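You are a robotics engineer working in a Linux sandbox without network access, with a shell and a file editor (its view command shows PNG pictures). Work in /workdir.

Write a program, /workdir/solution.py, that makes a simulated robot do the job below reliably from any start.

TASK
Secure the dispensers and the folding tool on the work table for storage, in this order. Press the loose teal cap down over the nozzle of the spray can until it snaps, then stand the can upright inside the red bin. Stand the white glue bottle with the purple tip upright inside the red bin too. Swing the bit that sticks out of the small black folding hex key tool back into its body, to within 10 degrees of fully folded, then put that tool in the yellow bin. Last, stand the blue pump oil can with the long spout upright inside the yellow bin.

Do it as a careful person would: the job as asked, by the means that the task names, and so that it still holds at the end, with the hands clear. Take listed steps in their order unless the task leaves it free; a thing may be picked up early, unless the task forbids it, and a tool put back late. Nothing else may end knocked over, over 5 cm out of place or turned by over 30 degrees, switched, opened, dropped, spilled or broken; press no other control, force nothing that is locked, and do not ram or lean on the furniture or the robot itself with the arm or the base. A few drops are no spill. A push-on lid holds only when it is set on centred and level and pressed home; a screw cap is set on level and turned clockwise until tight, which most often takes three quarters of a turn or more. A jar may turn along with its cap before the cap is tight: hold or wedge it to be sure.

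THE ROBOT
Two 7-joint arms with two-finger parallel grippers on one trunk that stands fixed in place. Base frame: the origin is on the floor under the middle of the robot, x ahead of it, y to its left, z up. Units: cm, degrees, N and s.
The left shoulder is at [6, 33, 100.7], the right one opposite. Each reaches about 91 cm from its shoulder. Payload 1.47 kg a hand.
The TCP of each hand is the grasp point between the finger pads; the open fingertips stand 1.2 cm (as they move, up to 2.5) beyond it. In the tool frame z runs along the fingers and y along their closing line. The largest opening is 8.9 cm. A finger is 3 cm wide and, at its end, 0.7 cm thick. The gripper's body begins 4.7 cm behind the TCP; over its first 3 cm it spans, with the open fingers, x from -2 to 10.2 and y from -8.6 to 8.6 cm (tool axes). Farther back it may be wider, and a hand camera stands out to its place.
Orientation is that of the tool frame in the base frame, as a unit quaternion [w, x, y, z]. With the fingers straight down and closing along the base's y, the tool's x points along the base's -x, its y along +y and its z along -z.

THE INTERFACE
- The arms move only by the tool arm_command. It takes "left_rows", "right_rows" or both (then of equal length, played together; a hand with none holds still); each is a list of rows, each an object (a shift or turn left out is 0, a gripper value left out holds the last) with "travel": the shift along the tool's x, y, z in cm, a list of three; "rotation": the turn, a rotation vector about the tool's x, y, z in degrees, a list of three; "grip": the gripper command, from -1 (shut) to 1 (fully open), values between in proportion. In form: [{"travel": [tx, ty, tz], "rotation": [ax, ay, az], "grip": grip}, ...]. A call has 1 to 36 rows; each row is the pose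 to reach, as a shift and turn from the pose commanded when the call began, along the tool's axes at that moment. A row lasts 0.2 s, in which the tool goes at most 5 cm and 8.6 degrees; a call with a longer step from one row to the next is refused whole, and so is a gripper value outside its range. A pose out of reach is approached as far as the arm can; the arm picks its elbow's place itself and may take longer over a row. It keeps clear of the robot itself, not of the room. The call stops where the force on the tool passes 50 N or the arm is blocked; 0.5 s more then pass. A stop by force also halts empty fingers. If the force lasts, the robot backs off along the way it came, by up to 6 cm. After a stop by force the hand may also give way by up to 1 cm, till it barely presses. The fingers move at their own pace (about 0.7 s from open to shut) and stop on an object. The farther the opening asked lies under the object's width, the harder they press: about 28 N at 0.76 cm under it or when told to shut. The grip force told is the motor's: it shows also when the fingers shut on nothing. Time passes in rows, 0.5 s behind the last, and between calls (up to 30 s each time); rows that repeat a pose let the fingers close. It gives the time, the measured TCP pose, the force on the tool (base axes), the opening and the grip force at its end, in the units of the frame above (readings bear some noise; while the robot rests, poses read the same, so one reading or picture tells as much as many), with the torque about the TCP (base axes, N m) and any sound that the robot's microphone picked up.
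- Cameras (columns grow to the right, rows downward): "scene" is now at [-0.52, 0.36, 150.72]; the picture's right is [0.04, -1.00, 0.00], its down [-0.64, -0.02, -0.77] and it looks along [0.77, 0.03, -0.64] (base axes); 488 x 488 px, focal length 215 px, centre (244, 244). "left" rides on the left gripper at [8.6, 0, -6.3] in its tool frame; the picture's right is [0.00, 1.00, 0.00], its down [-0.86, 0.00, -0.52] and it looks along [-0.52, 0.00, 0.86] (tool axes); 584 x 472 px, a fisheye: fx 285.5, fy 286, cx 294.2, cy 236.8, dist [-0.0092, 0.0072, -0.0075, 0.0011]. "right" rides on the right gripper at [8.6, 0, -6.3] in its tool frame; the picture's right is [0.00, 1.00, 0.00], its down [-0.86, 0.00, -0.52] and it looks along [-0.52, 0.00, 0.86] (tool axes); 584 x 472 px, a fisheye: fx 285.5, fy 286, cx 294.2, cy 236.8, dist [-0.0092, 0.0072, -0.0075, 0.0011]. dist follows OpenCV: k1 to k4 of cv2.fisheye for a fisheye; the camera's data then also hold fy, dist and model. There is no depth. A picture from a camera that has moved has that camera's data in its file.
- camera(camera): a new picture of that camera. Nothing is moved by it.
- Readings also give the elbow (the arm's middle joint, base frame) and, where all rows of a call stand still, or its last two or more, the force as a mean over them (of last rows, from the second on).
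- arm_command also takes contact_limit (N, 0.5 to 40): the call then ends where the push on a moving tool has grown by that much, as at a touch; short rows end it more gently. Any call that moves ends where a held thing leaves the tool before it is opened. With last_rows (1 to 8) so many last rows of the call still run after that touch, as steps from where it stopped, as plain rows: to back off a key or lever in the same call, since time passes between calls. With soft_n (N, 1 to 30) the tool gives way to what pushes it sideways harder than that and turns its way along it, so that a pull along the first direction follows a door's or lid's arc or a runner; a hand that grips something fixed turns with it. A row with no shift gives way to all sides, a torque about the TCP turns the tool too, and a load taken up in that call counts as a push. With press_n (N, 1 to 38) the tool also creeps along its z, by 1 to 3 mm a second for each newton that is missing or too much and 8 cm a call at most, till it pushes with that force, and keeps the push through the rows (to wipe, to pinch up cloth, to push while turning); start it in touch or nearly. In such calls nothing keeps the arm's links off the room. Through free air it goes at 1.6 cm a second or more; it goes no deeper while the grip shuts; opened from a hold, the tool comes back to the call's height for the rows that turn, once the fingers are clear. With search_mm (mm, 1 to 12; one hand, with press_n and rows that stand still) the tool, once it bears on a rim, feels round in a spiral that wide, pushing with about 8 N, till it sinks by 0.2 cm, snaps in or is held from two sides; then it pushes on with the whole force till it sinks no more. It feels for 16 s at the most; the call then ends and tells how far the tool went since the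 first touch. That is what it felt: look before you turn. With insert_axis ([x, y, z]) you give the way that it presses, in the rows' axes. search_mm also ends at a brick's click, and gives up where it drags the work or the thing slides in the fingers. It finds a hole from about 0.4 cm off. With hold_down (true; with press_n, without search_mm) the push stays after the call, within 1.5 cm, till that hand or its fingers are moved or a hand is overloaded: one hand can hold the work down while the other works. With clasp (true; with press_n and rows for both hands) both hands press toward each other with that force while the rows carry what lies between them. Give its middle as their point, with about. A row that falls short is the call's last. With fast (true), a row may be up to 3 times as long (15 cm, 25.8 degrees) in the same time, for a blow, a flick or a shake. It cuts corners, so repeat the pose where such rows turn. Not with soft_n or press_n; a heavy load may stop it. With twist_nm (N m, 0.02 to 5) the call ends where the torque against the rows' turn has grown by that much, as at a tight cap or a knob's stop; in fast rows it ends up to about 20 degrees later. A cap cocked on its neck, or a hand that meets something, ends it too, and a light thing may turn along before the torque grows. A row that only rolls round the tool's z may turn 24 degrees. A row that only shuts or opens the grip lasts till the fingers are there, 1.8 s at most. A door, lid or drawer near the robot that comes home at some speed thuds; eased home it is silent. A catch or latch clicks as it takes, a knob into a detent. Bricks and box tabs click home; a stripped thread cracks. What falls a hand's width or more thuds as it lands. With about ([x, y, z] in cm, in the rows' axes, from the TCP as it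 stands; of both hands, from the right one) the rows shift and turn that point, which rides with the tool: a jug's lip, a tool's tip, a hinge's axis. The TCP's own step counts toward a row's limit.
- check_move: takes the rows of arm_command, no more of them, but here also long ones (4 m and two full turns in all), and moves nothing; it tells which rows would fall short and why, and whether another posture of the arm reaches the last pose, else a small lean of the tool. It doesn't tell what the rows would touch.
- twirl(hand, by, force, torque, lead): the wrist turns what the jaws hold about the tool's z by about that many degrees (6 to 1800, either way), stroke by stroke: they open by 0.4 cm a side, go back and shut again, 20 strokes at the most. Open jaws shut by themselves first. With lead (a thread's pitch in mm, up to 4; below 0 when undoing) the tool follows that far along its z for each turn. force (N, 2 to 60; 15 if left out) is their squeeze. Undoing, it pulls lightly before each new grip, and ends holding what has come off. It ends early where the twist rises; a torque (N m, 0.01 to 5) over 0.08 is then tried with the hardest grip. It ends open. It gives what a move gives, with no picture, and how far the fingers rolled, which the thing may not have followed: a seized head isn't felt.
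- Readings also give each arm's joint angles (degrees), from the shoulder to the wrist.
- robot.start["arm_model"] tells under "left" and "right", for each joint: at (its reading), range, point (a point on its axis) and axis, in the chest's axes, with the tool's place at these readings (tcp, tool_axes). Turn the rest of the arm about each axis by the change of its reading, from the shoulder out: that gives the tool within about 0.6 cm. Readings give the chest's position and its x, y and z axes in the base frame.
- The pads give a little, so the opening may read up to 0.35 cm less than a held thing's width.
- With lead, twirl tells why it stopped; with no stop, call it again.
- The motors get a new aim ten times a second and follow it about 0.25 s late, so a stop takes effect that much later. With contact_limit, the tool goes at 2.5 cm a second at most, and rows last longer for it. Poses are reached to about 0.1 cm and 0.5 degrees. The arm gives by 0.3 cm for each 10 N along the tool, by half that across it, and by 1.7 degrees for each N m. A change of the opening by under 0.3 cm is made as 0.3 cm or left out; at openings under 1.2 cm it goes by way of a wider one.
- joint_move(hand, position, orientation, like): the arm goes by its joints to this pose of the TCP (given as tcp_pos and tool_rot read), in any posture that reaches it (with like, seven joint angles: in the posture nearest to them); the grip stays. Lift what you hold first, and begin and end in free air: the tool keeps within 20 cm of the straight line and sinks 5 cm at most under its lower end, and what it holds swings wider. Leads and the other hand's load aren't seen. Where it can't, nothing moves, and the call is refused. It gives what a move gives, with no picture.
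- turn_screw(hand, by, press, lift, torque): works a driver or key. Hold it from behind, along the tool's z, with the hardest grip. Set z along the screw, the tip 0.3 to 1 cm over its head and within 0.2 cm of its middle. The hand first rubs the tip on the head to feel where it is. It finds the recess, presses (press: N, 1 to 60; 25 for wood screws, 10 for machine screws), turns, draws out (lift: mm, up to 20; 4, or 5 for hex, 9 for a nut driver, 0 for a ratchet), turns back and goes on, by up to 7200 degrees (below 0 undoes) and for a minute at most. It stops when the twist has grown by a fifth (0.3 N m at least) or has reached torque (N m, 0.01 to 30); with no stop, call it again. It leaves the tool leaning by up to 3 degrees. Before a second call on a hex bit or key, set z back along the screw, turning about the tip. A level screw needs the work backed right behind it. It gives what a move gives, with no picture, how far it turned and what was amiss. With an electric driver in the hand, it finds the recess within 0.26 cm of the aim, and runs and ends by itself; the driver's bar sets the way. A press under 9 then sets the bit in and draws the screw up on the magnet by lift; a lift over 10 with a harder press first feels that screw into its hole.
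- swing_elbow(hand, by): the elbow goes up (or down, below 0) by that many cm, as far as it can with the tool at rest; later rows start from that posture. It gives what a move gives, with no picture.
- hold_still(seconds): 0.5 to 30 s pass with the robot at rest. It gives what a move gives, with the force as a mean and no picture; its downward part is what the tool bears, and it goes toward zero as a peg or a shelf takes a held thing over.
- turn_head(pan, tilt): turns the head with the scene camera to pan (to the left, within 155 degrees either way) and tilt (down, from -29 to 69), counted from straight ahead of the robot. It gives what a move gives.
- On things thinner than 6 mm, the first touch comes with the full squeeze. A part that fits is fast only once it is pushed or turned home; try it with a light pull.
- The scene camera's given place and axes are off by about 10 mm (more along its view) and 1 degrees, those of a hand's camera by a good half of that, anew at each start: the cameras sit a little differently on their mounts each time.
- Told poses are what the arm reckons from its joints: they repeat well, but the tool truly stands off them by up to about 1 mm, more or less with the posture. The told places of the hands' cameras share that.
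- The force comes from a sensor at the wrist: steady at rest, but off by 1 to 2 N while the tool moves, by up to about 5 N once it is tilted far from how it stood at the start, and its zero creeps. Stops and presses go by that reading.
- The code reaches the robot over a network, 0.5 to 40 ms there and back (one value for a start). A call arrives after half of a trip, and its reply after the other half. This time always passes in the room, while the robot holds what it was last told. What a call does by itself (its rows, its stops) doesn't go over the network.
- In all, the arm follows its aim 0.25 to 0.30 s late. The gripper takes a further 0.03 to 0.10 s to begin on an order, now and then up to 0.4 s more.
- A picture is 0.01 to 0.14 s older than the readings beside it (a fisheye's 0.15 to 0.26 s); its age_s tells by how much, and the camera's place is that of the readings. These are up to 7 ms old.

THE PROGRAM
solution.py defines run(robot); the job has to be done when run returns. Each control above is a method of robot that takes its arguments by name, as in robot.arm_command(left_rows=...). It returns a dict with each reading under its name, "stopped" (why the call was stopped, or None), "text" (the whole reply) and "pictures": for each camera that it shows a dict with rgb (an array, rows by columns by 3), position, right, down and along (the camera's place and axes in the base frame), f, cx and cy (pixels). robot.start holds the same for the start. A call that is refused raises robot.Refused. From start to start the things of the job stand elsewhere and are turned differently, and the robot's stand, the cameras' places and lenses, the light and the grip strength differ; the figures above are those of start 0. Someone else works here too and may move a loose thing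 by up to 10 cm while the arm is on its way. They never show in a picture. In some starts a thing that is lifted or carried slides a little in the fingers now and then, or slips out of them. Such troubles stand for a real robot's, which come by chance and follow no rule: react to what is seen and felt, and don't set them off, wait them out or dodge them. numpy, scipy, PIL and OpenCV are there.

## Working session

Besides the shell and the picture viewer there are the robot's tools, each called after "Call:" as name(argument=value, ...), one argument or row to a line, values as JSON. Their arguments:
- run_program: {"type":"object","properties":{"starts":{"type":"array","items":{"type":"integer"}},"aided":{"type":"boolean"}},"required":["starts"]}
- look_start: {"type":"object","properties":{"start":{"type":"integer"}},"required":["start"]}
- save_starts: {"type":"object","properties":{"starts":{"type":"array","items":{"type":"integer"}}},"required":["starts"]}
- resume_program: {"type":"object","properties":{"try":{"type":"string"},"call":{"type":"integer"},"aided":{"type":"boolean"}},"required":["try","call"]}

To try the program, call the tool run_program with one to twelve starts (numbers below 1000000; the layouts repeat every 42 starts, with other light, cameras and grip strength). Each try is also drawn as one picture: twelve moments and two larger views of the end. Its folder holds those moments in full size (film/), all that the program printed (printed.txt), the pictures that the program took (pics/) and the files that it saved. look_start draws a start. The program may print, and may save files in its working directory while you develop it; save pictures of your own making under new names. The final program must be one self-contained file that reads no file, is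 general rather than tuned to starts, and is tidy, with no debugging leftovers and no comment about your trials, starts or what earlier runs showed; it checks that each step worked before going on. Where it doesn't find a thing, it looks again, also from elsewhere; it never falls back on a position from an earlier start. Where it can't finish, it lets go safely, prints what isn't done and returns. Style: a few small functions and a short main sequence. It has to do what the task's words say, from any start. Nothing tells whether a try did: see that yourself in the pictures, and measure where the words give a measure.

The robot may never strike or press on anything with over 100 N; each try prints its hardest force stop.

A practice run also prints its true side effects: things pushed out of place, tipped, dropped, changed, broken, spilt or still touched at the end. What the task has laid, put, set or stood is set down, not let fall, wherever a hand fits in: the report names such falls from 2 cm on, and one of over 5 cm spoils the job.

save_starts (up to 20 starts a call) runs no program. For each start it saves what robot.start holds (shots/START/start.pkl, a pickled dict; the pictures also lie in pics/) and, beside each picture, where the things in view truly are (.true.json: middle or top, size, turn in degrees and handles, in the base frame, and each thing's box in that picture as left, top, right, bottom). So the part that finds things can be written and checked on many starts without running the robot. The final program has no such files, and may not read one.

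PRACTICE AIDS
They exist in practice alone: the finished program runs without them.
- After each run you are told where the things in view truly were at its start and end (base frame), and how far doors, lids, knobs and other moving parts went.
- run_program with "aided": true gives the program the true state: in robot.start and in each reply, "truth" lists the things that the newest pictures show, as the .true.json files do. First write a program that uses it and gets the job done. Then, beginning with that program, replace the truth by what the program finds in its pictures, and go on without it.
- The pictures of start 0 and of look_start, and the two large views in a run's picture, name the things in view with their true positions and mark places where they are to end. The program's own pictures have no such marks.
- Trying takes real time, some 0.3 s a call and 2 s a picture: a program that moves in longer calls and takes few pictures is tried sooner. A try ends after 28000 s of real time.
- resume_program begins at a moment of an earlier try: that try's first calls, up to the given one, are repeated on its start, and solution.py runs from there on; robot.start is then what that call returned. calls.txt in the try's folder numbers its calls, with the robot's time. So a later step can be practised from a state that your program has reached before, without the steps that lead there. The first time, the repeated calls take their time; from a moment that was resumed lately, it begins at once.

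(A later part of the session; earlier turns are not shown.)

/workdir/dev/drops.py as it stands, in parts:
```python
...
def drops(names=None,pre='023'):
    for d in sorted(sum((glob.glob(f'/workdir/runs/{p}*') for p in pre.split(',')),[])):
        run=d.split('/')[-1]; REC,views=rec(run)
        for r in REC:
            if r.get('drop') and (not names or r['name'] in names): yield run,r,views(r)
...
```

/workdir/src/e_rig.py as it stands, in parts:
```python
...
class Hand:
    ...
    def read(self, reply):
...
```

```bash
cd /workdir; cat src/g_bench.py src/h_job.py
```

```text
# ---------------------------------------------------------------- the work table

# Poses of the left hand for an overview, from the table's front edge: position, heading and
# tilt. The right hand mirrors them.
OVERVIEW = [((6, 12, 35), -45, 15), ((10, 14, 34), -30, 50), ((14, 28, 34), 45, 10),
            ((8, 44, 35), 35, 42), ((0, 33, 40), 0, 25)]
GRID = np.dstack(np.mgrid[10:110., -90:80.])
SEEN = .55      # the share of its outline that must show for a thing to count as found
SEEN_AGAIN = .35    # and the share that will do where it was expected


class Bench:
    """The two hands and what is known of the table before them."""

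    def __init__(self, robot):
        self.hands = Hand(robot, 'left'), Hand(robot, 'right')
        self.things = {}
        self.height = self.area = self.wall = self.free = self.clutter = None

    def other(self, hand):
        return self.hands[hand is self.hands[0]]

    def heard(self, sound):
        return any(sound in hand.heard for hand in self.hands)

    def park(self, hand):
        pose = shift(36, 42 * hand.arm.sign, 112) @ pointing(15 * hand.arm.sign, 5)
        if apart(hand.pose, pose) > 2:
            hand.swing(pose)

    def views_from(self, hand, poses):
        self.park(self.other(hand))
        views = []
        for pose in poses:
            hand.swing(pose)
            views.append(hand.look())
        return views

    def overview(self, hand):
        front, sign = np.clip(self.area[0], 33, 50), hand.arm.sign
        return self.views_from(hand, [shift(front + x, sign * y, self.height + z) @ pointing(sign * heading, tilt)
                                      for (x, y, z), heading, tilt in OVERVIEW])

    def survey(self):
        """Calibrate the cameras, measure the table and get a first idea of where things are."""
        for hand in self.hands:
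            hand.glide(shift(z=max(0, 112 - hand.pose[2, 3])) @ hand.pose)
        first = self.views_from(self.hands[0], [shift(40, y, 112) @ pointing(0, 35) for y in (10, 22, 34)])
        self.measure_top(first, calibrate(first)[1])
        views, points = [], []
        for hand in self.hands:
            own = self.overview(hand)
            hand.mount, seen = calibrate(own)
            views, points = views + own, points + [seen]
        bare = self.measure_top(views, np.vstack(points))
        for name in ('red bin', 'yellow bin', 'oil can', 'glue', 'cap', 'can', 'tool'):
            self.things[name] = recognise(name, views, self.height, self.area, self.taken(name))[0]
        self.free, self.clutter = self.free_spots(bare), self.measure_clutter(views)

    def measure_top(self, views, points):
        """Find the table's height, its edges and the wall on its right; gives where it is bare."""
        self.height = table_height(points)
        x, y = GRID.transpose(2, 0, 1)
        bare = share(views, 'wood', np.dstack([x, y, 0 * x + self.height])) > .35
        top = cv2.morphologyEx(bare.astype(np.uint8), cv2.MORPH_OPEN, np.ones((7, 7), np.uint8))
        _, labels, sizes, _ = cv2.connectedComponentsWithStats(top)
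        top = labels == 1 + np.argmax(sizes[1:, cv2.CC_STAT_AREA])
        front = np.percentile([line[on].min() for line, on in zip(x.T, top.T) if on.any()], 15)
        right = np.percentile([line[on].min() for line, on in zip(y, top) if on.any()], 20)
        self.area, self.wall = (front, front + 55, right, 70), right - 7
        return bare

    def free_spots(self, bare):
        """Places on the table with no clutter near them."""
        for pose in self.taken(None):
            bare |= np.linalg.norm(GRID - pose[:2, 3], axis=2) < 5
        free = cv2.erode(bare.astype(np.uint8), cv2.getStructuringElement(cv2.MORPH_ELLIPSE, (13, 13)))
        return GRID[::3, ::3][free[::3, ::3] > 0]

    def measure_clutter(self, views):
        """How high other things stand among the job's: as high as no view sees the table through them."""
        x, y = GRID.transpose(2, 0, 1)
        feet, span = np.dstack([x, y, 0 * x + self.height]), [pose[1, 3] for pose in self.things.values()]
        hidden = [share(views, 'wood', feet + [0, 0, z]) < .2 for z in range(1, 30)]
        known = binary_fill_holes(room(feet[:, :, None], self.things, -200) < 3)
        among = (x > self.area[0] + 3) & (y > min(span)) & (y < max(span)) & ~known
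        tops = cv2.medianBlur(np.uint8(np.cumprod(hidden, 0).sum(0) * among), 3)
        return cv2.dilate(tops, np.ones((5, 5), np.uint8))

    def skyline(self, name):
        """For each cell of GRID, the height that a thing has to stay over while it is carried."""
        points = np.moveaxis(np.mgrid[10:110., -90:80., 0:22.], 0, -1) + [0, 0, self.height]
        blocked = room(points[..., None, :], self.without(name), -200) < 1.8
        return self.height + LOW + np.maximum((blocked * np.arange(-1, 21)).max(2), self.clutter)

    def taken(self, name):
        """The poses of the small things other than this one."""
        return [pose for other, pose in self.things.items() if other != name and 'bin' not in other]

    def without(self, *names):
        return {name: pose for name, pose in self.things.items() if name not in names}

    def spot(self, name, views, radius, least=SEEN):
        """A thing's pose if the views show it on the table within a radius of where it was, else None."""
        was, front = self.things[name], self.area[0] - 3
        x, y, z = max(was[0, 3], front), was[1, 3], was[2, 3]
        area = max(x - radius, front), x + radius, y - radius, y + radius
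        pose, quality = recognise(name, views, z, area, [] if 'bin' in name else self.taken(name), was)
        stayed = apart(pose, was) < 1.8 and 'bin' not in name
        return pose if quality > (SEEN_AGAIN if stayed else least) else None

    def note(self, name, pose):
        """Take down a thing's new pose; what is in a bin goes along with it."""
        motion = pose @ np.linalg.inv(self.things[name])
        if 'bin' in name and angle(pose, self.things[name]) < 90:
            for other in [other for other in self.things if self.inside(other, name)]:
                self.things[other] = upright(other, motion @ self.things[other])
        self.things[name] = pose

    def inside(self, name, container):
        x, y, _ = (np.linalg.inv(self.things[container]) @ self.things[name])[:3, 3]
        return name != container and abs(x) < 10 and abs(y) < 6

    def stowed(self, name):
        return self.inside(name, 'red bin') or self.inside(name, 'yellow bin')

    def views_over(self, pose, hand, aside):
        """Two views down on a place, taken so far to either side of it."""
        over, chosen = shift(*pose[:2, 3], self.height + CLEAR) @ turn(z=hand.arm.azimuth(pose)), []
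        for side in (aside, -aside):
            poses = np.array([over @ shift(-back, side) @ pointing(0, tilt)
                              for back in (3, 9, 15, -4, 22) for tilt in (28, 15, 42, 0)])
            poses[:, 1, 3] = np.maximum(poses[:, 1, 3], self.wall + 11)
            chosen.append(poses[np.argmax(np.minimum(hand.arm.solve(poses)[1], 8))])
        return self.views_from(hand, chosen)

    def locate(self, name):
        """Find a thing anew: where it was, from farther apart, then anywhere; gives the views."""
        was = self.things[name]
        hand = self.hands[int(was[1, 3] < -2)]
        for radius, least in (15, SEEN), (25, SEEN), (70, SEEN - .1):
            views = self.views_over(was, hand, radius / 2.3) if radius < 70 else \
                self.overview(self.other(hand)) + self.overview(hand)
            if (pose := self.spot(name, views, radius, least)) is not None:
                self.note(name, pose)
                return views
        raise Trouble(f'the {name} cannot be found')


def upright(name, pose):
    return shift(*pose[:3, 3]) @ turn(z=0 if name in ROUND else yaw_of(pose))


# ---------------------------------------------------------------- picking and placing

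class Lost(Trouble):
    """A thing is not where it should be, on the table or in the fingers."""


def spare_spots(bench, name):
    """Poses on the free table, away from its edge and where either hand can take a thing over."""
    costs = np.hypot(*(bench.free - [bench.area[0] + 16, 10]).T / [[8], [15]])
    feet = np.array([[[x, y, bench.height + 1]] for x, y in bench.free])
    best = np.argsort(costs + 9 * (room(feet, bench.without(name), bench.wall) < 3))[:40]
    return options((shift(*bench.free[k], bench.height) @ turn(z=yaw), costs[k])
                   for k in best for yaw in range(0, 360, 30))


def hover_of(name):
    return HOVER if name == 'cap' else OVER_BIN


def goals(bench, name, hand, grasp, home):
    """Rated poses of a hand that puts a thing at its home or on a spare spot."""
    choices = slots(name, bench.things[TARGETS[name]]) if home else spare_spots(bench, name)
    around = bench.without(name, 'can') if home and name == 'cap' else bench.without(name)
    return rate(hand.arm, choices, grasp, skin_of(name, grasp, grasp.width + 1), around, bench.wall,
                hover_of(name))


def best_goal(bench, hand, home):
    """The pose in which a hand had best put its load down, or None."""
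    move = best_move(options([(hand.pose, 0)]), goals(bench, hand.load[0], hand, hand.load[1], home))
    return move and move[2]


def plan(bench, name, home):
    """The hand, the grasp and the hand's pose with which a thing can be taken to a goal, or None."""
    plans = []
    for hand, grasp in itertools.product(bench.hands, GRASPS[name]):
        starts = rate(hand.arm, stances(name, bench.things[name]), grasp, hand_points(grasp.width + 2),
                      bench.without(name), bench.wall)
        if len(starts[0]) and (move := best_move(starts, goals(bench, name, hand, grasp, home))):
            plans.append((move[0], hand, grasp, move[1]))
    return max(plans, key=lambda found: found[0])[1:] if plans else None


def withdraw(bench, hand, pose, rise=HOVER):
    """Take a hand straight up from a pose and on to where it is over everything."""
    hover = shift(z=rise) @ pose
    hand.glide(hover, *column(hand.arm, hover, max(bench.height + CLEAR, hover[2, 3])), step=3)


def come_over(bench, hand, name, pose, opening):
    """Bring an empty hand from above to hover over a pose, and see that the thing is still there."""
    hover = shift(z=HOVER) @ pose
    way = column(hand.arm, hover, bench.height + CLEAR)[::-1]
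    bench.park(bench.other(hand))
    hand.swing(way[0])
    hand.grip(opening)
    stopped = hand.glide(*way, hover, step=2.5)
    was, now = bench.things[name], bench.spot(name, [hand.look()], 12)
    if stopped or now is None or apart(was, now) > 1.8 or angle(was, now) > 12:
        withdraw(bench, hand, pose)
        raise Lost(f'the {name} is not where it was seen')


def height_of(bench, hand):
    """How high over the table a hand holds its load."""
    return place(hand.pose @ np.linalg.inv(hand.load[1].pose), BULK[hand.load[0]])[:, 2].min() - bench.height


def let_go(bench, hand, rise=HOVER):
    name, grasp = hand.load
    bench.things[name] = upright(name, hand.pose @ np.linalg.inv(grasp.pose))
    bench.things[name][2, 3] = bench.height + BIN_FLOOR * bench.stowed(name)
    hand.grip(grasp.width + 1)
    hand.load = None
    withdraw(bench, hand, hand.pose, rise)


def check_hold(bench, hand, stopped=None):
    """Make sure that the load is in the fingers; where it has slid, put it down if the table is near."""
    name, grasp = hand.load
    if stopped or abs(hand.opening - grasp.width) > .6:
        hand.rest()
        hand.sag = 3
        if hand.opening < .5 or height_of(bench, hand) < 5:
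            if hand.opening >= .5:
                hand.glide(shift(z=-height_of(bench, hand)) @ hand.pose, step=.3, contact_limit=3)
            let_go(bench, hand)
            raise Lost(f'the {name} is not in the fingers')


def pick(bench, name, hand, grasp, pose):
    """Grip a thing and see that it comes along."""
    come_over(bench, hand, name, pose, grasp.width + 2)
    if hand.glide(pose, step=1, contact_limit=5):
        withdraw(bench, hand, pose)
        raise Lost(f'something is in the way to the {name}')
    hand.grip(0)
    hand.load, hand.sag = (name, grasp), 0
    check_hold(bench, hand)
    check_hold(bench, hand, hand.glide(shift(z=LOW) @ pose, step=1))


def way_to(bench, hand, goal):
    """The rows to a goal that keep the load lowest and farthest from the table's edge."""
    def risk(rows):
        feet = (rows @ np.linalg.inv(grasp.pose))[:, :3, 3] - [bench.area[0], 0, bench.height]
        fall = np.clip((feet[:, 2] - 3) / 8, .15, 1) * np.clip(3 - feet[:, 0] / 7, 1, 3) + 3 * (feet[:, 0] < 3)
        return fall.sum() + 10 * np.clip(1 - hand.arm.solve(rows)[1] / 4, 0, 3).sum()

    name, grasp = hand.load
    skin, skyline = skin_of(name, grasp, grasp.width), bench.skyline(name) + hand.sag
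    direct, swell = arc(hand.arm, hand.pose, goal), np.minimum(3 - abs(np.linspace(-3, 3, 50)), 1)
    return min((low_way(np.array([shift(bulge * part) for part in swell]) @ direct, skin, skyline)
                for bulge in range(-8, 25, 4)), key=risk)


def carry(bench, hand, goal):
    for _ in range(3):
        target = shift(z=hand.sag) @ goal
        stopped = apart(hand.pose, target) > .5 and hand.follow(way_to(bench, hand, target))
        check_hold(bench, hand, stopped)
        if not stopped:
            return
    raise Trouble(f'the arm is stopped while it carries the {hand.load[0]}')


def set_down(bench, hand, pose, rise, slack):
    """Bring the load to a pose and let go once it rests; gives False if it does not, or too high."""
    carry(bench, hand, shift(z=LOW) @ pose)
    touched = hand.glide(shift(z=-1.5) @ pose, step=.3, contact_limit=3)
    check_hold(bench, hand)
    if touched and hand.pose[2, 3] - pose[2, 3] < slack + hand.sag:
        let_go(bench, hand, rise)
        return True
    hand.glide(shift(z=rise) @ pose, step=2)
    return False


def put_aside(bench, hand):
    """Put the load on a spare spot."""
    for _ in range(4):
        goal = best_goal(bench, hand, False)
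        if goal is None:
            break
        if set_down(bench, hand, goal, HOVER, slack=3):
            return
        bench.free = bench.free[np.linalg.norm(bench.free - goal[:2, 3], axis=1) > 8]
    raise Trouble(f'there is no place to put the {hand.load[0]} down')


def target_stays(bench, hand, hover):
    """Look past the load at its target, if need be also from over it, and take down its place."""
    name, grasp = hand.load
    target, views = TARGETS[name], []
    back = shift(*-10 * np.cross(hover[:3, 1], [0, 0, -1]) + [0, 0, 5]) @ hover
    for pose in hand.pose, hover, back:
        carry(bench, hand, pose)
        views.append(hand.look(place(np.linalg.inv(grasp.pose), BULK[name])))
        now = bench.spot(target, views, 13)
        if now is not None and apart(bench.things[target], now) < .9:
            return True
    if now is not None:
        bench.note(target, now)
    return False


def put_home(bench, hand):
    """Take the load to its target, following that if it has been moved; gives whether it worked."""
    name = hand.load[0]
    rise = hover_of(name)
    for _ in range(3):
        goal = best_goal(bench, hand, True)
        if goal is not None and target_stays(bench, hand, shift(z=rise) @ goal):
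            return set_down(bench, hand, goal, rise, slack=1.2 if name == 'cap' else 3)
    return False


def make_room(bench, name):
    """Move the nearest small thing that is not stowed yet out of the way."""
    loose = [other for other in bench.without(name) if other in GRASPS and not bench.stowed(other)]
    for other in sorted(loose, key=lambda other: apart(bench.things[other], bench.things[name]))[:2]:
        bench.locate(other)
        bench.free = bench.free[np.linalg.norm(bench.free - bench.things[name][:2, 3], axis=1) > 14]
        if found := plan(bench, other, False):
            pick(bench, other, *found)
            return put_aside(bench, found[0])
    raise Trouble(f'no hand can get at the {name}')


def move(bench, name, on_the_way=None):
    """Take a thing to its home, or to a spare spot where one grasp will not do; gives whether it is home."""
    with contextlib.suppress(Lost):
        direct = plan(bench, name, True)
        found = direct or plan(bench, name, False)
        if found is None:
            return make_room(bench, name)
        hand = found[0]
        pick(bench, name, *found)
        if direct and (on_the_way is None or on_the_way(bench, hand)) and put_home(bench, hand):
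            return True
        put_aside(bench, hand)
    return False


# ---------------------------------------------------------------- the steps of the job

def come_to_cap(bench, grasps, yaws, opening):
    """Hover over the cap on the can; gives the hand and the pose to go down to."""
    choices = options((bench.things['capped can'] @ turn(z=yaw), 0) for yaw in yaws)
    plans = [(merit, pose, hand) for hand, grasp in itertools.product(bench.hands, grasps)
             for pose, merit in zip(*rate(hand.arm, choices, grasp, hand_points(opening),
                                          bench.without('capped can'), bench.wall))]
    if not plans:
        raise Trouble('no hand can get at the cap')
    _, pose, hand = max(plans, key=lambda found: found[0])
    come_over(bench, hand, 'capped can', pose, opening)
    return hand, pose


def press_cap(bench):
    """Press on the cap with shut fingers, and harder if no snap has been heard."""
    hand, pose = come_to_cap(bench, PRESSES, range(0, 360, 15), 0)
    hand.glide(shift(z=2) @ pose)
    hand.glide(shift(z=-3) @ pose, step=.15, contact_limit=18)
    if not bench.heard('snap'):
        hand.glide(shift(z=-3) @ pose, step=.15, contact_limit=20)
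    withdraw(bench, hand, pose)


def centre_cap(bench, heading):
    """Line the cap up with the can by closing the fingers lightly on both."""
    yaws = [heading + side + yaw for side in (0, 180) for yaw in range(-30, 31, 15)]
    hand, pose = come_to_cap(bench, GRASPS['capped can'], yaws, 8.8)
    if not hand.glide(pose, step=1, contact_limit=5):
        hand.grip(6)
        hand.grip(8.8)
    withdraw(bench, hand, pose)


def set_cap_on(bench):
    """Bring the cap to the can until it is seen on it."""
    for _ in range(8):
        views = bench.locate('can')
        if share(views, 'teal', place(bench.things['can'], [lathe((2, 15), (2, 17))])).mean() > .6:
            del bench.things['cap']
            bench.things['capped can'] = bench.things.pop('can')
            return
        bench.locate('cap')
        move(bench, 'cap')
    raise Trouble('the cap could not be set on the can')


def cap_can(bench):
    set_cap_on(bench)
    for attempt in range(5):
        with contextlib.suppress(Lost):
            if attempt:
                bench.locate('capped can')
                centre_cap(bench, 90 * attempt + 45)
            press_cap(bench)
            if bench.heard('snap'):
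                return
    raise Trouble('the cap does not snap')


def fingertip(ahead, up, rise):
    """The pushing hand in the tool's frame, its tips at this place from the hinge."""
    return shift(*HINGE) @ shift(ahead, 0, up) @ turn(y=rise - 90) @ turn(z=180) @ shift(z=-finger_reach(0))


# The fingertips come over the bit, push it down and round, and end under the body.
SWEEP = np.array([fingertip(*tip) for tip in (
    (14, .4, 25), (8, 3.4, 25), (3.2, 3.4, 25), (3.2, 0, 25), (2.9, -1.3, 27), (2.3, -2.3, 30), (1.2, -3, 35),
    (0, -3.2, 40), (-1.8, -3.1, 50), (-3.6, -2.7, 60))])
FOLDED = 1.95   # how far the fingertips rise from there to a bit that is all the way in
BIT_SEEN = .17
RETURN = np.array([fingertip(-3.6, -7.7, 60), fingertip(10, -10, 40), SWEEP[0]])


def folding_pose(bench, holder):
    """Where over the table both hands are at ease with the tool."""
    sign, grasp, front = holder.arm.sign, holder.load[1], bench.area[0]
    poses = np.array([shift(front + x, 12, bench.height + z) @ pointing(sign * heading, tilt) @ turn(z=roll)
                      for x in (0, 8, 16) for z in (30, 36, 42) for heading in range(-130, -9, 20)
                      for tilt in range(30, 91, 15) for roll in range(0, 360, 30)])
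    margins = holder.arm.solve(poses)[1]
    frames, margins = poses[margins > 0] @ np.linalg.inv(grasp.pose), [margins[margins > 0]]
    for pose in (grasp.pose, *SWEEP[[0, 2, -1]], *RETURN[:2]):
        lowest = place(frames @ pose, hand_parts(0).reshape(-1, 3))[..., 2].min(1)
        margins += [2 * (lowest - bench.height - 17)]
        margins += [] if pose is grasp.pose else [bench.other(holder).arm.solve(frames @ pose)[1]]
    merits = 3 * np.minimum(np.min(margins, 0), 12) + frames[:, 0, 3] - frames[:, 2, 3]
    return frames[np.argmax(merits)]


def sweep(pusher, frame):
    """Swing the bit round and press it and its neighbours in; gives whether it went in all the way."""
    if pusher.glide(*frame @ SWEEP[1:], step=.7, contact_limit=8):
        reached = np.argmin([apart(pusher.pose, pose) for pose in frame @ SWEEP])
        pusher.glide(*frame @ SWEEP[max(reached - 1, 0)::-1], step=1)
        return False
    depths = []
    for side in (0, -.45, .45):
        below = frame @ shift(y=side) @ SWEEP[-1]
        pusher.glide(below)
        pusher.glide(frame @ shift(y=side, z=3) @ SWEEP[-1], step=.2, contact_limit=4)
        depths.append(apart(below, pusher.pose))
        pusher.glide(below, step=1)
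    pusher.depths = depths
    pusher.glide(*frame @ RETURN)
    return abs(depths[0] - FOLDED) < .45


def fold(bench, holder):
    """Fold the bit in with the other hand's shut fingertips; gives whether it is felt to be in."""
    pusher, frame = bench.other(holder), folding_pose(bench, holder)
    lifted = column(holder.arm, holder.pose, bench.height + CLEAR)
    check_hold(bench, holder, holder.glide(*lifted))
    check_hold(bench, holder, holder.swing(frame @ holder.load[1].pose))
    pusher.grip(0)
    pusher.swing(frame @ SWEEP[0])
    folded = sweep(pusher, frame)
    bench.park(pusher)
    holder.rest()
    check_hold(bench, holder)
    check_hold(bench, holder, holder.swing(lifted[-1]))
    return folded


def stow(bench, name, on_the_way=None):
    """Set a thing down in its bin, and again until it is seen there as it should be."""
    for _ in range(10):
        bench.locate(TARGETS[name])
        bench.locate(name)
        if move(bench, name, on_the_way):
            views = bench.locate(name)
            bit_out = name == 'tool' and bit_sign(views, bench.things[name]) > BIT_SEEN
            if bench.inside(name, TARGETS[name]) and not bit_out:
                return
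    raise Trouble(f'the {name} could not be put in the {TARGETS[name]}')


def clear_hands(bench):
    """Set down whatever is still held, and take the hands away."""
    for hand in bench.hands:
        with contextlib.suppress(Trouble, hand.robot.Refused):
            if hand.load:
                put_aside(bench, hand)
            bench.park(hand)


def run(robot):
    bench = Bench(robot)
    steps = [('finding the things', Bench.survey),
             ('capping the spray can', cap_can),
             ('standing the can in the red bin', lambda bench: stow(bench, 'capped can')),
             ('standing the glue in the red bin', lambda bench: stow(bench, 'glue')),
             ('folding the tool and putting it in the yellow bin', lambda bench: stow(bench, 'tool', fold)),
             ('standing the oil can in the yellow bin', lambda bench: stow(bench, 'oil can'))]
    for done, (_, step) in enumerate(steps):
        try:
            step(bench)
        except (Trouble, robot.Refused) as trouble:
            print(f'Stopped: {trouble}. Not done:', '; '.join(what for what, _ in steps[done:]))
            break
    clear_hands(bench)
```

```bash
cd /workdir; cat dev/drop.py dev/drops.py dev/log.py dev/load.py dev/ed.py dev/build.sh; ls runs | tail -30
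```

```text
# experiment: let things go on the way and record how they land
def _drop(b,name,rng):
    key='can' if name=='capped can' else name
    b.locate(name)
    direct=plan(b,name,True); found=direct or plan(b,name,False)
    if not found: print(name,'no plan'); return False
    h,g=found[:2]; pick(b,name,*found); goal=best_goal(b,h,bool(direct))
    if name=='tool' and rng.random()<.6:
        rows=path([h.pose,*column(h.arm,h.pose,b.height+CLEAR)]); rows=np.concatenate([rows,path([rows[-1],rows[-1]@turn(y=rng.uniform(-40,40))@turn(x=rng.uniform(-40,40))])])
    else: rows=way_to(b,h,shift(z=LOW)@goal)
    z=(rows@np.linalg.inv(g.pose))[:,2,3]-b.height; hi=np.flatnonzero(z>6)
    k=rng.choice(hi) if len(hi) else len(rows)//2
    steps=np.linalg.inv(h.pose)@rows[:k+3]; tw=Rotation.from_matrix(steps[:,:3,:3]).as_rotvec(degrees=True)
    R=[{'travel':p[:3,3].tolist(),'rotation':t.tolist()} for p,t in zip(steps,tw)]; R[k]['grip']=min(1,(g.width+1.5)/8.89*2-1)
    h.command(R[:36]); at=(rows[k]@np.linalg.inv(g.pose))[:3,3]; let_go(b,h); h.robot.hold_still(seconds=2)
    TRUTH.pop(key,None); TRUTH.pop('cap',None); P=b.things[name]; hand=b.hands[int(P[1,3]<-2)]
    V=b.views_over(P,hand,6); hand.rest(); t=TRUTH.get(key)
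    if t is None: b.overview(hand); hand.rest(); t=TRUTH.get(key)
    s=f"{name} k{k}/{len(rows)} from z{z[k]:.0f} x{at[0]-b.area[0]:.0f}"
    if t is None or t['centre'][2]<60: print(s,'FLOOR'); del b.things[name]; return False
    c=np.array(t['centre']); T=shift(*c[:2],b.height); d=np.hypot(*(c-at)[:2])
    if d>6: hand=b.hands[int(c[1]<-2)]; V=b.views_over(T,hand,6); hand.rest(); t=TRUTH.get(key)
    b.things[name]=tpose(name) if t['tilt']<10 else T
    print(s,f"-> d{d:.0f} x{c[0]-b.area[0]:.0f} tilt {t['tilt']} zc {c[2]-b.height:.1f}",'BIN' if b.stowed(name) else '',('cap',TRUTH.get('cap',{}).get('centre'),TRUTH.get('cap',{}).get('tilt')) if name=='capped can' else '')
    REC.append(dict(name=name,drop=True,calls=[v.call for v in V],height=b.height,front=b.area[0],truth=dict(TRUTH),t=t,true=None,things=dict(b.things)))
    for v in V: VIEWS[v.call]=(v.args[0],v.mount,*v.args[2:])
    return t['tilt']<10 and (name!='capped can' or abs(TRUTH.get('cap',{'centre':[0,0,0]})['centre'][2]-b.height-15.4)<1)
def _run(robot):
    b=Bench(robot); b.survey(); rng=np.random.default_rng(int(abs(b.things['glue'][1,3])*1000))
    for name in ('glue','oil can','tool','cap','capped can'):
        try:
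            if name=='cap' and rng.random()<.4: continue
            if name=='capped can': cap_can(b)
            for _ in range(2):
                if not _drop(b,name,rng):
                    if name=='cap': return
                    break
        except Trouble as e: print(name,'trouble',e); clear_hands(b)
exec(open('/workdir/dev/load.py').read())
def drops(names=None,pre='023'):
    for d in sorted(sum((glob.glob(f'/workdir/runs/{p}*') for p in pre.split(',')),[])):
        run=d.split('/')[-1]; REC,views=rec(run)
        for r in REC:
            if r.get('drop') and (not names or r['name'] in names): yield run,r,views(r)
def crop(v,c,cm=13,n=300,img=None):
    p=v.project(np.array([c],float))[0]; h=285/np.linalg.norm(v.origin-c)*cm; k=n/(2*h)
    M=np.array([[k,0,n/2-k*p[0]],[0,k,n/2-k*p[1]]])
    return cv2.warpAffine(u8(v.rgb*1.3 if img is None else img),M,(n,n),flags=cv2.INTER_CUBIC),M
if __name__=='__main__' and len(sys.argv)>1 and sys.argv[0].endswith('drops.py'):
    ims=[]
    for run,r,V in drops(sys.argv[1].split(',')):
        if r['t']['tilt']>=10:
            for v in V[:int(sys.argv[2])]:
                im=crop(v,np.array(r['t']['centre']),{'cap':7,'tool':8}.get(r['name'],13))[0]; cv2.putText(im,f"{run[9:]} {r['t']['tilt']}",(3,15),0,.5,(255,255,255)); ims.append(im)
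    mont(ims,5,'/tmp/m.png')
# development logging, wrapped round the program's functions
import pickle,time,traceback
np.set_printoptions(precision=2,suppress=True,linewidth=150)
LOG=open('log.txt','w'); TRUTH={}; KEYS={}; REC=[]; NOW=[0]; CALLS=[0]
def lg(*a):
    print(f'[{CALLS[0]} {NOW[0]:.0f}s]',*a,file=LOG,flush=True)
def tname(t):
    n=t['name']
    if n=='parts bin': return 'yellow bin' if t['centre'][1]>20 else 'red bin'
    return {'lid':'cap','contact cleaner can':'can','glue bottle':'glue','oil can':'oil can','folding hex key tool':'tool'}.get(n)
def tpose(n):
    t=TRUTH.get('can' if n=='capped can' else n)
    if not t: return None
    P=shift(*t['centre'][:2],t['foot_top_z'][0])@turn(z=t['yaw'])
    return P@{'oil can':shift(2.9),'tool':turn(z=90),'red bin':turn(z=-90),'yellow bin':turn(z=-90)}.get(n,np.eye(4))
class Spy:
    def __init__(s,r): s.r=r; s.start=r.start; s.Refused=r.Refused; s.note(r.start,'start')
    def note(s,o,k):
        NOW[0]=o.get('time_s',NOW[0])
        for t in o.get('truth') or []:
            if t['name'].startswith('fold-out'): TRUTH['bit']=t
            if 'now' in t and 'key' in t['name']: KEYS[t['name']]=t['now']
            if 'centre' in t and 'size' in t and tname(t): TRUTH[tname(t)]=t
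        st=o.get('stopped'); hd=o['text'].partition('heard:')[2].strip()
        if st and 'changed by as much' not in st or hd: lg('  !!',k,st and st[:60],hd.split('\n')[0])
        for w in ('short','out of reach'):
            if w in o['text']: lg('  !! text',[l for l in o['text'].split('\n') if w in l][0][:200]); break
    def __getattr__(s,k):
        def f(**kw):
            try: o=getattr(s.r,k)(**kw)
            except s.r.Refused as e: CALLS[0]+=1; lg('  !! refused',k,str(e)[:300]); raise
            CALLS[0]+=1; s.note(o,k); return o
        return f
_View=View.__init__
def _vi(s,picture,mount,opening,load=None):
    _View(s,picture,mount,opening,load); s.args=(picture,np.array(mount),opening,load); s.call=CALLS[0]
View.__init__=_vi
_rem=View.remount
def _rm(s,m): _rem(s,m); s.mount=np.array(m)
View.remount=_rm
_rec=recognise
def recognise(name,views,height,area,taken,expected=None):
    p,q=_rec(name,views,height,area,taken,expected); T=tpose(name); e=''
    if T is not None: e=f"err {(p-T)[:2,3]}"+('' if name in ROUND else f" {(yaw_of(p)-yaw_of(T)+180)%360-180:.1f}")+f" ttilt {TRUTH['can' if name=='capped can' else name]['tilt']}"
    f='' if name in ROUND else f"face {facing(name,p,views):.2f}/{facing(name,p@turn(z=180),views):.2f} yaw {yaw_of(p):.0f} tilt {np.degrees(np.arccos(min(1,p[2,2]))):.0f}"
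    lg(f'  see {name} n{len(views)} q {q:.2f} {p[:3,3]}',f,'' if expected is None else f'moved {apart(p,expected):.1f}',e)
    REC.append(dict(name=name,calls=[v.call for v in views],height=height,area=area,taken=taken,expected=expected,true=T,truth=dict(TRUTH),pose=p,q=q))
    for v in views: VIEWS[v.call]=(v.args[0],v.mount,*v.args[2:])
    return p,q
VIEWS={}
def wrap(name,fmt=None):
    f=globals()[name]
    def g(*a,**k):
        t=time.process_time()
        try: r=f(*a,**k)
        except Exception as e:
            lg(name,'raised',repr(e)); raise
        lg(name,fmt(r,*a) if fmt else '',f'({time.process_time()-t:.0f}s)'); return r
    globals()[name]=g
def hs(h): return f"{h.side[0]} {h.pose[:3,3]} w {h.opening} F {h.force} q {np.round(h.reply[h.side+'_joint angles']).astype(int)}"
def gi(n,g): return [k for k,x in enumerate(GRASPS[n]) if x.pose is g.pose]
wrap('plan',lambda r,b,n,home:f"{n} home={home} "+(f"{r[0].side} grasp {gi(n,r[1])} gap {room(place(r[2],hand_points(r[1].width+2))[None],b.without(n),b.wall)[0]:.1f}" if r else 'NONE'))
wrap('pick',lambda r,b,n,h,*a:hs(h)); wrap('carry',lambda r,b,h,*a:hs(h)); wrap('set_down',lambda r,b,h,*a:f'{r} {hs(h)}')
wrap('press_cap',lambda r,b:str(b.heard('snap'))); wrap('fold',lambda r,b,*a:f"{r} bit {TRUTH.get('bit',{}).get('now')} keys {list(KEYS.values())} depth {np.array(sum((getattr(h,'depths',[]) for h in b.hands),[]))}"); wrap('make_room'); wrap('put_home',lambda r,*a:str(r)); wrap('put_aside')
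_ch=check_hold
def check_hold(b,h,*k):
    n,g=h.load; T=tpose(n)
    lg('  hold',n,h.side[0],'w',h.opening,'F',h.force,'z',round(h.pose[2,3]-g.pose[2,3]-b.height,2))
    return _ch(b,h,*k)
_wt=way_to
def way_to(b,h,goal):
    rows=_wt(b,h,goal); f=(rows@np.linalg.inv(h.load[1].pose))[:,:3,3]-[b.area[0],0,b.height]
    lg(f"  way {h.load[0]} rows {len(rows)} high {(f[:,2]>6).sum()} top {f[:,2].max():.0f} x {f[0,0]:.0f}/{f[:,0].max():.0f}/{f[-1,0]:.0f} m {h.arm.solve(rows)[1].min():.0f}"); return rows
_lg=let_go
def let_go(b,h,*a):
    lg('  let_go',h.load[0],'w',h.opening,'z',round(height_of(b,h),2),'at',h.pose[:2,3]); return _lg(b,h,*a)
_sv=Bench.survey
def _s(b):
    _sv(b); lg('height',round(b.height,2),'area',np.array(b.area),'free',len(b.free),[h.mount for h in b.hands])
Bench.survey=_s
_run=run
def run(robot):
    t=time.time()
    try: _run(Spy(robot))
    except Exception: traceback.print_exc(file=LOG); LOG.flush(); raise
    finally:
        lg('real',round(time.time()-t)); pickle.dump((REC,VIEWS),open('rec.pkl','wb'))
exec(open('/workdir/dev/x.py').read())
from mont import mont
def survey(s):
    S,AT=pickle.load(open(f'/workdir/runs/009_start{s}/S.pkl','rb')); T=truthpose(AT)
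    V=[]
    for h in ('left','right'):
        vs=[View(x,np.zeros(6),8.9) for x in S if x['hand']==h]
        calibrate(vs); V+=vs
    return V,T
def rectify(v,P,xr,zr,res=.05):
    x,z=np.meshgrid(np.arange(*xr,res),np.arange(*zr,res)[::-1])
    pts=place(P,np.dstack([x,0*x,z]))
    im=(sample(v.rgb,v.project(pts))[...,::-1]*255).astype(np.uint8).copy()
    for k in range(int(xr[0]),int(xr[1])+1):
        if k%2==0: cv2.line(im,(int((k-xr[0])/res),0),(int((k-xr[0])/res),6 if k else 20),(255,255,255))
    for k in range(int(zr[0]),int(zr[1])+1):
        if k%2==0: cv2.line(im,(0,int((zr[1]-k)/res)),(6 if k else 20,int((zr[1]-k)/res)),(255,255,255))
    return im
def rec(run):
    REC,VIEWS=pickle.load(open(f'/workdir/runs/{run}/rec.pkl','rb')); cache={}
    def views(r): 
        for c in r['calls']:
            if c not in cache: cache[c]=View(*VIEWS[c])
        return [cache[c] for c in r['calls']]
    return REC,views
def u8(x):
    x=np.clip(x,0,1)*255
    return (x[...,::-1] if x.ndim==3 else np.dstack([x]*3)).astype(np.uint8).copy()
import sys
def sub(f,a,b):
    f='/workdir/src/'+f; s=open(f).read(); assert s.count(a)==1,(f,s.count(a),a); open(f,'w').write(s.replace(a,b))
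def between(f,a,z,b):
    f='/workdir/src/'+f; s=open(f).read(); i=s.index(a); j=s.index(z,i+1) if z else len(s); open(f,'w').write(s[:i]+b+s[j:])
#!/bin/bash
# build.sh dev|final
cd /workdir; cat src/*.py > solution.py
[ "$1" = dev ] && { echo; echo; cat dev/log.py; } >> solution.py
python -m pyflakes solution.py 2>/dev/null; python -m py_compile solution.py && wc -l solution.py
019_start3
019_start4
019_start5
019_start6
019_start7
019_start8
020_start1
020_start2
020_start4
020_start7
021_start1
021_start2
021_start4
021_start7
022_start1
022_start12
022_start13
022_start15
022_start16
022_start2
022_start6
022_start7
023_start10
023_start11
023_start12
023_start3
023_start4
023_start5
023_start8
023_start9
```

```bash
cd /workdir; cat dev/x.py; cat > /tmp/l.py <<'E'
exec(open('/workdir/dev/drops.py').read().split("if __name__")[0])
for run,r,V in drops():
    t=r['t']; print(run,r['name'],{k:v for k,v in t.items() if k in('centre','tilt','yaw','size','foot_top_z')},round(r['height'],1))
print(t)
E
python /tmp/l.py; python dev/drops.py "oil can" 2
```

```text
# experiment harness: loads the source pieces
import glob,pickle,sys,time
for _f in sorted(glob.glob('/workdir/src/*.py')): exec(compile(open(_f).read(),_f,'exec'))
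np.set_printoptions(precision=2,suppress=True,linewidth=150)
sys.path.insert(0,'/workdir/dev')
def truthpose(AT):
    T={}
    for t in AT:
        if 'centre' not in t or 'yaw' not in t: continue
        c=t['centre']; P=shift(c[0],c[1],t['foot_top_z'][0])@turn(z=t['yaw']); n=t['name']
        if n=='parts bin': T['yellow bin' if c[1]>20 else 'red bin']=P@turn(z=-90)
        if n=='lid': T['cap']=P
        if n=='contact cleaner can': T['can']=P
        if n=='glue bottle': T['glue']=P
        if n=='oil can': T['oil can']=P@shift(2.9)
        if n=='folding hex key tool': T['tool']=P@turn(z=90)
    return T
def say(h,tag=''):
    r=h.reply; print(tag,h.side,h.pose[:3,3],'F',h.force,'w',h.opening,'gf',r[h.side+'_grip_force'],'q',np.round(r[h.side+'_joint angles']),r['stopped'],[l for l in r['text'].split('\n') if 'ound' in l or 'lick' in l])
def at(p,R):
    return shift(*p)@R
def boot(robot):
    L,R=Hand(robot,'left'),Hand(robot,'right'); AT=list(robot.start.get('truth',[]))
    for h,sg in ((L,1),(R,-1)):
        h.glide(shift(z=max(0,112-h.pose[2,3]))@h.pose)
        h.swing(shift(45,sg*33,112)@pointing(0,15))
        h.rest(); AT+=robot.camera(camera=h.side).get('truth',[])+h.reply.get('truth',[])
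    h.rest(); AT+=h.reply.get('truth',[])
    return L,R,truthpose(AT)
def tell(h,*names):
    h.look(); h.rest()
    for t in h.reply.get('truth',[]):
        if any(n in t['name'] for n in names): print('   T',t['name'],t.get('centre'),t.get('yaw'),t.get('tilt'),t.get('foot_top_z'),{k:v for k,v in t.items() if k not in('name','centre','yaw','tilt','foot_top_z','box','size','handles')})
def say(h,tag=''):
    r=h.reply; print(tag,h.side[0],h.pose[:3,3],'F',h.force,'w',h.opening,'gf',r[h.side+'_grip_force'],(r['stopped'] or '')[:60].replace('stopped in ',''),[l for l in r['text'].split('\n') if 'heard' in l] or '')
023_start10 glue {'centre': [66.4, -21.1, 79.6], 'size': [6.6, 4.2, 17.5], 'yaw': 83.0, 'tilt': 46, 'foot_top_z': [70.9, 88.2]} 71.7
023_start10 oil can {'centre': [84.5, -38.1, 76.4], 'size': [18.6, 7.8, 18.6], 'yaw': 60.0, 'tilt': 91, 'foot_top_z': [68.8, 84.0]} 71.7
023_start10 tool {'centre': [72.5, 22.9, 72.6], 'size': [4.1, 8.2, 2.2], 'yaw': -83.0, 'tilt': 1, 'foot_top_z': [71.4, 73.8]} 71.7
023_start10 tool {'centre': [73.6, 27.6, 72.6], 'size': [4.1, 8.2, 2.2], 'yaw': -97.0, 'tilt': 1, 'foot_top_z': [71.4, 73.8]} 71.7
023_start10 cap {'centre': [63.7, 17.9, 73.8], 'size': [6.6, 6.6, 4.6], 'yaw': 91.0, 'tilt': 0, 'foot_top_z': [71.5, 76.0]} 71.7
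023_start10 cap {'centre': [62.2, 6.3, 86.7], 'size': [6.6, 6.6, 4.6], 'yaw': 80.0, 'tilt': 29, 'foot_top_z': [83.1, 90.4]} 71.7
023_start11 glue {'centre': [69.0, -13.2, 77.3], 'size': [6.6, 4.2, 17.5], 'yaw': -93.0, 'tilt': 65, 'foot_top_z': [71.5, 83.0]} 71.7
023_start11 oil can {'centre': [67.2, -37.1, 80.8], 'size': [18.6, 7.8, 18.6], 'yaw': -99.0, 'tilt': 0, 'foot_top_z': [71.5, 90.1]} 71.7
023_start11 oil can {'centre': [82.4, -22.9, 81.4], 'size': [18.6, 7.8, 18.6], 'yaw': -105.0, 'tilt': 19, 'foot_top_z': [71.4, 91.5]} 71.7
023_start11 tool {'centre': [72.4, 25.5, 73.5], 'size': [4.1, 8.2, 2.2], 'yaw': 62.0, 'tilt': 90, 'foot_top_z': [71.5, 75.6]} 71.7
023_start11 capped can {'centre': [63.3, 8.1, 79.6], 'size': [6.6, 6.6, 16.2], 'yaw': 2.0, 'tilt': 0, 'foot_top_z': [71.5, 87.6]} 71.7
023_start11 capped can {'centre': [66.9, 9.5, 79.6], 'size': [6.6, 6.6, 16.2], 'yaw': 1.0, 'tilt': 0, 'foot_top_z': [71.5, 87.6]} 71.7
023_start12 glue {'centre': [62.8, -16.8, 80.6], 'size': [6.6, 4.2, 17.5], 'yaw': 131.0, 'tilt': 0, 'foot_top_z': [71.9, 89.4]} 71.6
023_start12 glue {'centre': [63.0, -16.8, 80.6], 'size': [6.6, 4.2, 17.5], 'yaw': 132.0, 'tilt': 0, 'foot_top_z': [71.9, 89.4]} 71.6
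023_start12 oil can {'centre': [68.6, -31.1, 80.8], 'size': [18.6, 7.8, 18.6], 'yaw': -36.0, 'tilt': 0, 'foot_top_z': [71.5, 90.1]} 71.6
023_start12 oil can {'centre': [57.1, -11.7, 76.1], 'size': [18.6, 7.8, 18.6], 'yaw': 55.0, 'tilt': 72, 'foot_top_z': [63.8, 88.4]} 71.6
023_start12 tool {'centre': [58.9, 30.8, 72.6], 'size': [4.1, 8.2, 2.2], 'yaw': 97.0, 'tilt': 1, 'foot_top_z': [71.4, 73.8]} 71.6
023_start12 cap {'centre': [54.4, 14.5, 86.9], 'size': [6.6, 6.6, 4.6], 'yaw': 88.0, 'tilt': 0, 'foot_top_z': [84.6, 89.2]} 71.6
023_start12 cap {'centre': [54.4, 14.5, 86.9], 'size': [6.6, 6.6, 4.6], 'yaw': 86.0, 'tilt': 0, 'foot_top_z': [84.6, 89.2]} 71.6
023_start12 capped can {'centre': [63.3, 10.7, 79.6], 'size': [6.6, 6.6, 16.2], 'yaw': -87.0, 'tilt': 0, 'foot_top_z': [71.5, 87.6]} 71.6
023_start12 capped can {'centre': [67.0, 7.6, 79.6], 'size': [6.6, 6.6, 16.2], 'yaw': -85.0, 'tilt': 0, 'foot_top_z': [71.5, 87.6]} 71.6
023_start3 glue {'centre': [69.0, -23.9, 74.7], 'size': [6.6, 4.2, 17.5], 'yaw': 157.0, 'tilt': 90, 'foot_top_z': [71.2, 78.3]} 71.6
023_start3 tool {'centre': [64.9, 17.7, 72.6], 'size': [4.1, 8.2, 2.2], 'yaw': -124.0, 'tilt': 1, 'foot_top_z': [71.4, 73.8]} 71.6
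023_start3 tool {'centre': [65.4, 42.0, 76.1], 'size': [4.1, 8.2, 2.2], 'yaw': -67.0, 'tilt': 78, 'foot_top_z': [71.8, 80.3]} 71.6
023_start3 cap {'centre': [57.4, 26.6, 73.8], 'size': [6.6, 6.6, 4.6], 'yaw': 95.0, 'tilt': 0, 'foot_top_z': [71.5, 76.0]} 71.6
023_start3 cap {'centre': [57.2, 26.6, 73.8], 'size': [6.6, 6.6, 4.6], 'yaw': 98.0, 'tilt': 0, 'foot_top_z': [71.5, 76.0]} 71.6
023_start3 capped can {'centre': [59.2, -8.7, 75.2], 'size': [6.6, 6.6, 16.2], 'yaw': -14.0, 'tilt': 90, 'foot_top_z': [70.7, 79.7]} 71.6
023_start4 glue {'centre': [62.8, -13.3, 80.4], 'size': [6.6, 4.2, 17.5], 'yaw': 150.0, 'tilt': 30, 'foot_top_z': [71.4, 89.4]} 71.6
023_start4 oil can {'centre': [68.4, -30.1, 80.8], 'size': [18.6, 7.8, 18.6], 'yaw': -102.0, 'tilt': 0, 'foot_top_z': [71.5, 90.1]} 71.6
023_start4 oil can {'centre': [60.4, 2.2, 82.8], 'size': [18.6, 7.8, 18.6], 'yaw': -100.0, 'tilt': 40, 'foot_top_z': [71.2, 94.5]} 71.6
023_start4 tool {'centre': [53.5, 17.4, 72.6], 'size': [4.1, 8.2, 2.2], 'yaw': -142.0, 'tilt': 1, 'foot_top_z': [71.4, 73.8]} 71.6
023_start4 tool {'centre': [62.6, 21.2, 72.6], 'size': [4.1, 8.2, 2.2], 'yaw': -177.0, 'tilt': 1, 'foot_top_z': [71.4, 73.8]} 71.6
023_start4 capped can {'centre': [70.0, 23.9, 79.6], 'size': [6.6, 6.6, 16.2], 'yaw': -88.0, 'tilt': 0, 'foot_top_z': [71.5, 87.6]} 71.6
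023_start4 capped can {'centre': [70.7, 22.2, 79.6], 'size': [6.6, 6.6, 16.2], 'yaw': -89.0, 'tilt': 0, 'foot_top_z': [71.5, 87.6]} 71.6
023_start5 glue {'centre': [64.5, -25.6, 80.2], 'size': [6.6, 4.2, 17.5], 'yaw': 146.0, 'tilt': 0, 'foot_top_z': [71.5, 89.0]} 71.5
023_start5 glue {'centre': [69.5, -12.9, 77.4], 'size': [6.6, 4.2, 17.5], 'yaw': 73.0, 'tilt': 60, 'foot_top_z': [71.2, 83.5]} 71.5
023_start5 oil can {'centre': [60.9, -20.3, 80.8], 'size': [18.6, 7.8, 18.6], 'yaw': 12.0, 'tilt': 0, 'foot_top_z': [71.5, 90.1]} 71.5
023_start5 oil can {'centre': [50.3, -23.3, 73.2], 'size': [18.6, 7.8, 18.6], 'yaw': 123.0, 'tilt': 91, 'foot_top_z': [63.8, 82.7]} 71.5
023_start5 tool {'centre': [57.6, 12.5, 72.6], 'size': [4.1, 8.2, 2.2], 'yaw': -154.0, 'tilt': 1, 'foot_top_z': [71.4, 73.8]} 71.5
023_start5 cap {'centre': [70.5, 20.0, 86.7], 'size': [6.6, 6.6, 4.6], 'yaw': 79.0, 'tilt': 29, 'foot_top_z': [82.6, 90.9]} 71.5
023_start8 glue {'centre': [66.6, -12.0, 74.3], 'size': [6.6, 4.2, 17.5], 'yaw': 129.0, 'tilt': 88, 'foot_top_z': [71.8, 76.8]} 71.6
023_start8 tool {'centre': [76.0, 20.6, 72.6], 'size': [4.1, 8.2, 2.2], 'yaw': -55.0, 'tilt': 179, 'foot_top_z': [71.4, 73.8]} 71.6
023_start8 cap {'centre': [83.7, 12.2, 74.7], 'size': [6.6, 6.6, 4.6], 'yaw': -17.0, 'tilt': 90, 'foot_top_z': [70.9, 78.6]} 71.6
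023_start9 glue {'centre': [64.0, -8.5, 80.7], 'size': [6.6, 4.2, 17.5], 'yaw': -90.0, 'tilt': 21, 'foot_top_z': [71.7, 89.6]} 71.6
023_start9 oil can {'centre': [69.0, -23.4, 80.9], 'size': [18.6, 7.8, 18.6], 'yaw': 68.0, 'tilt': 13, 'foot_top_z': [69.6, 92.1]} 71.6
023_start9 tool {'centre': [61.8, 27.5, 72.6], 'size': [4.1, 8.2, 2.2], 'yaw': 141.0, 'tilt': 1, 'foot_top_z': [71.4, 73.8]} 71.6
023_start9 tool {'centre': [63.0, 24.8, 72.6], 'size': [4.1, 8.2, 2.2], 'yaw': 146.0, 'tilt': 1, 'foot_top_z': [71.4, 73.8]} 71.6
023_start9 capped can {'centre': [72.2, 11.5, 74.8], 'size': [6.6, 6.6, 16.2], 'yaw': -31.0, 'tilt': 90, 'foot_top_z': [70.6, 79.0]} 71.6
{'name': 'contact cleaner can', 'centre': [72.2, 11.5, 74.8], 'size': [6.6, 6.6, 16.2], 'yaw': -31.0, 'tilt': 90, 'foot_top_z': [70.6, 79.0]}
```

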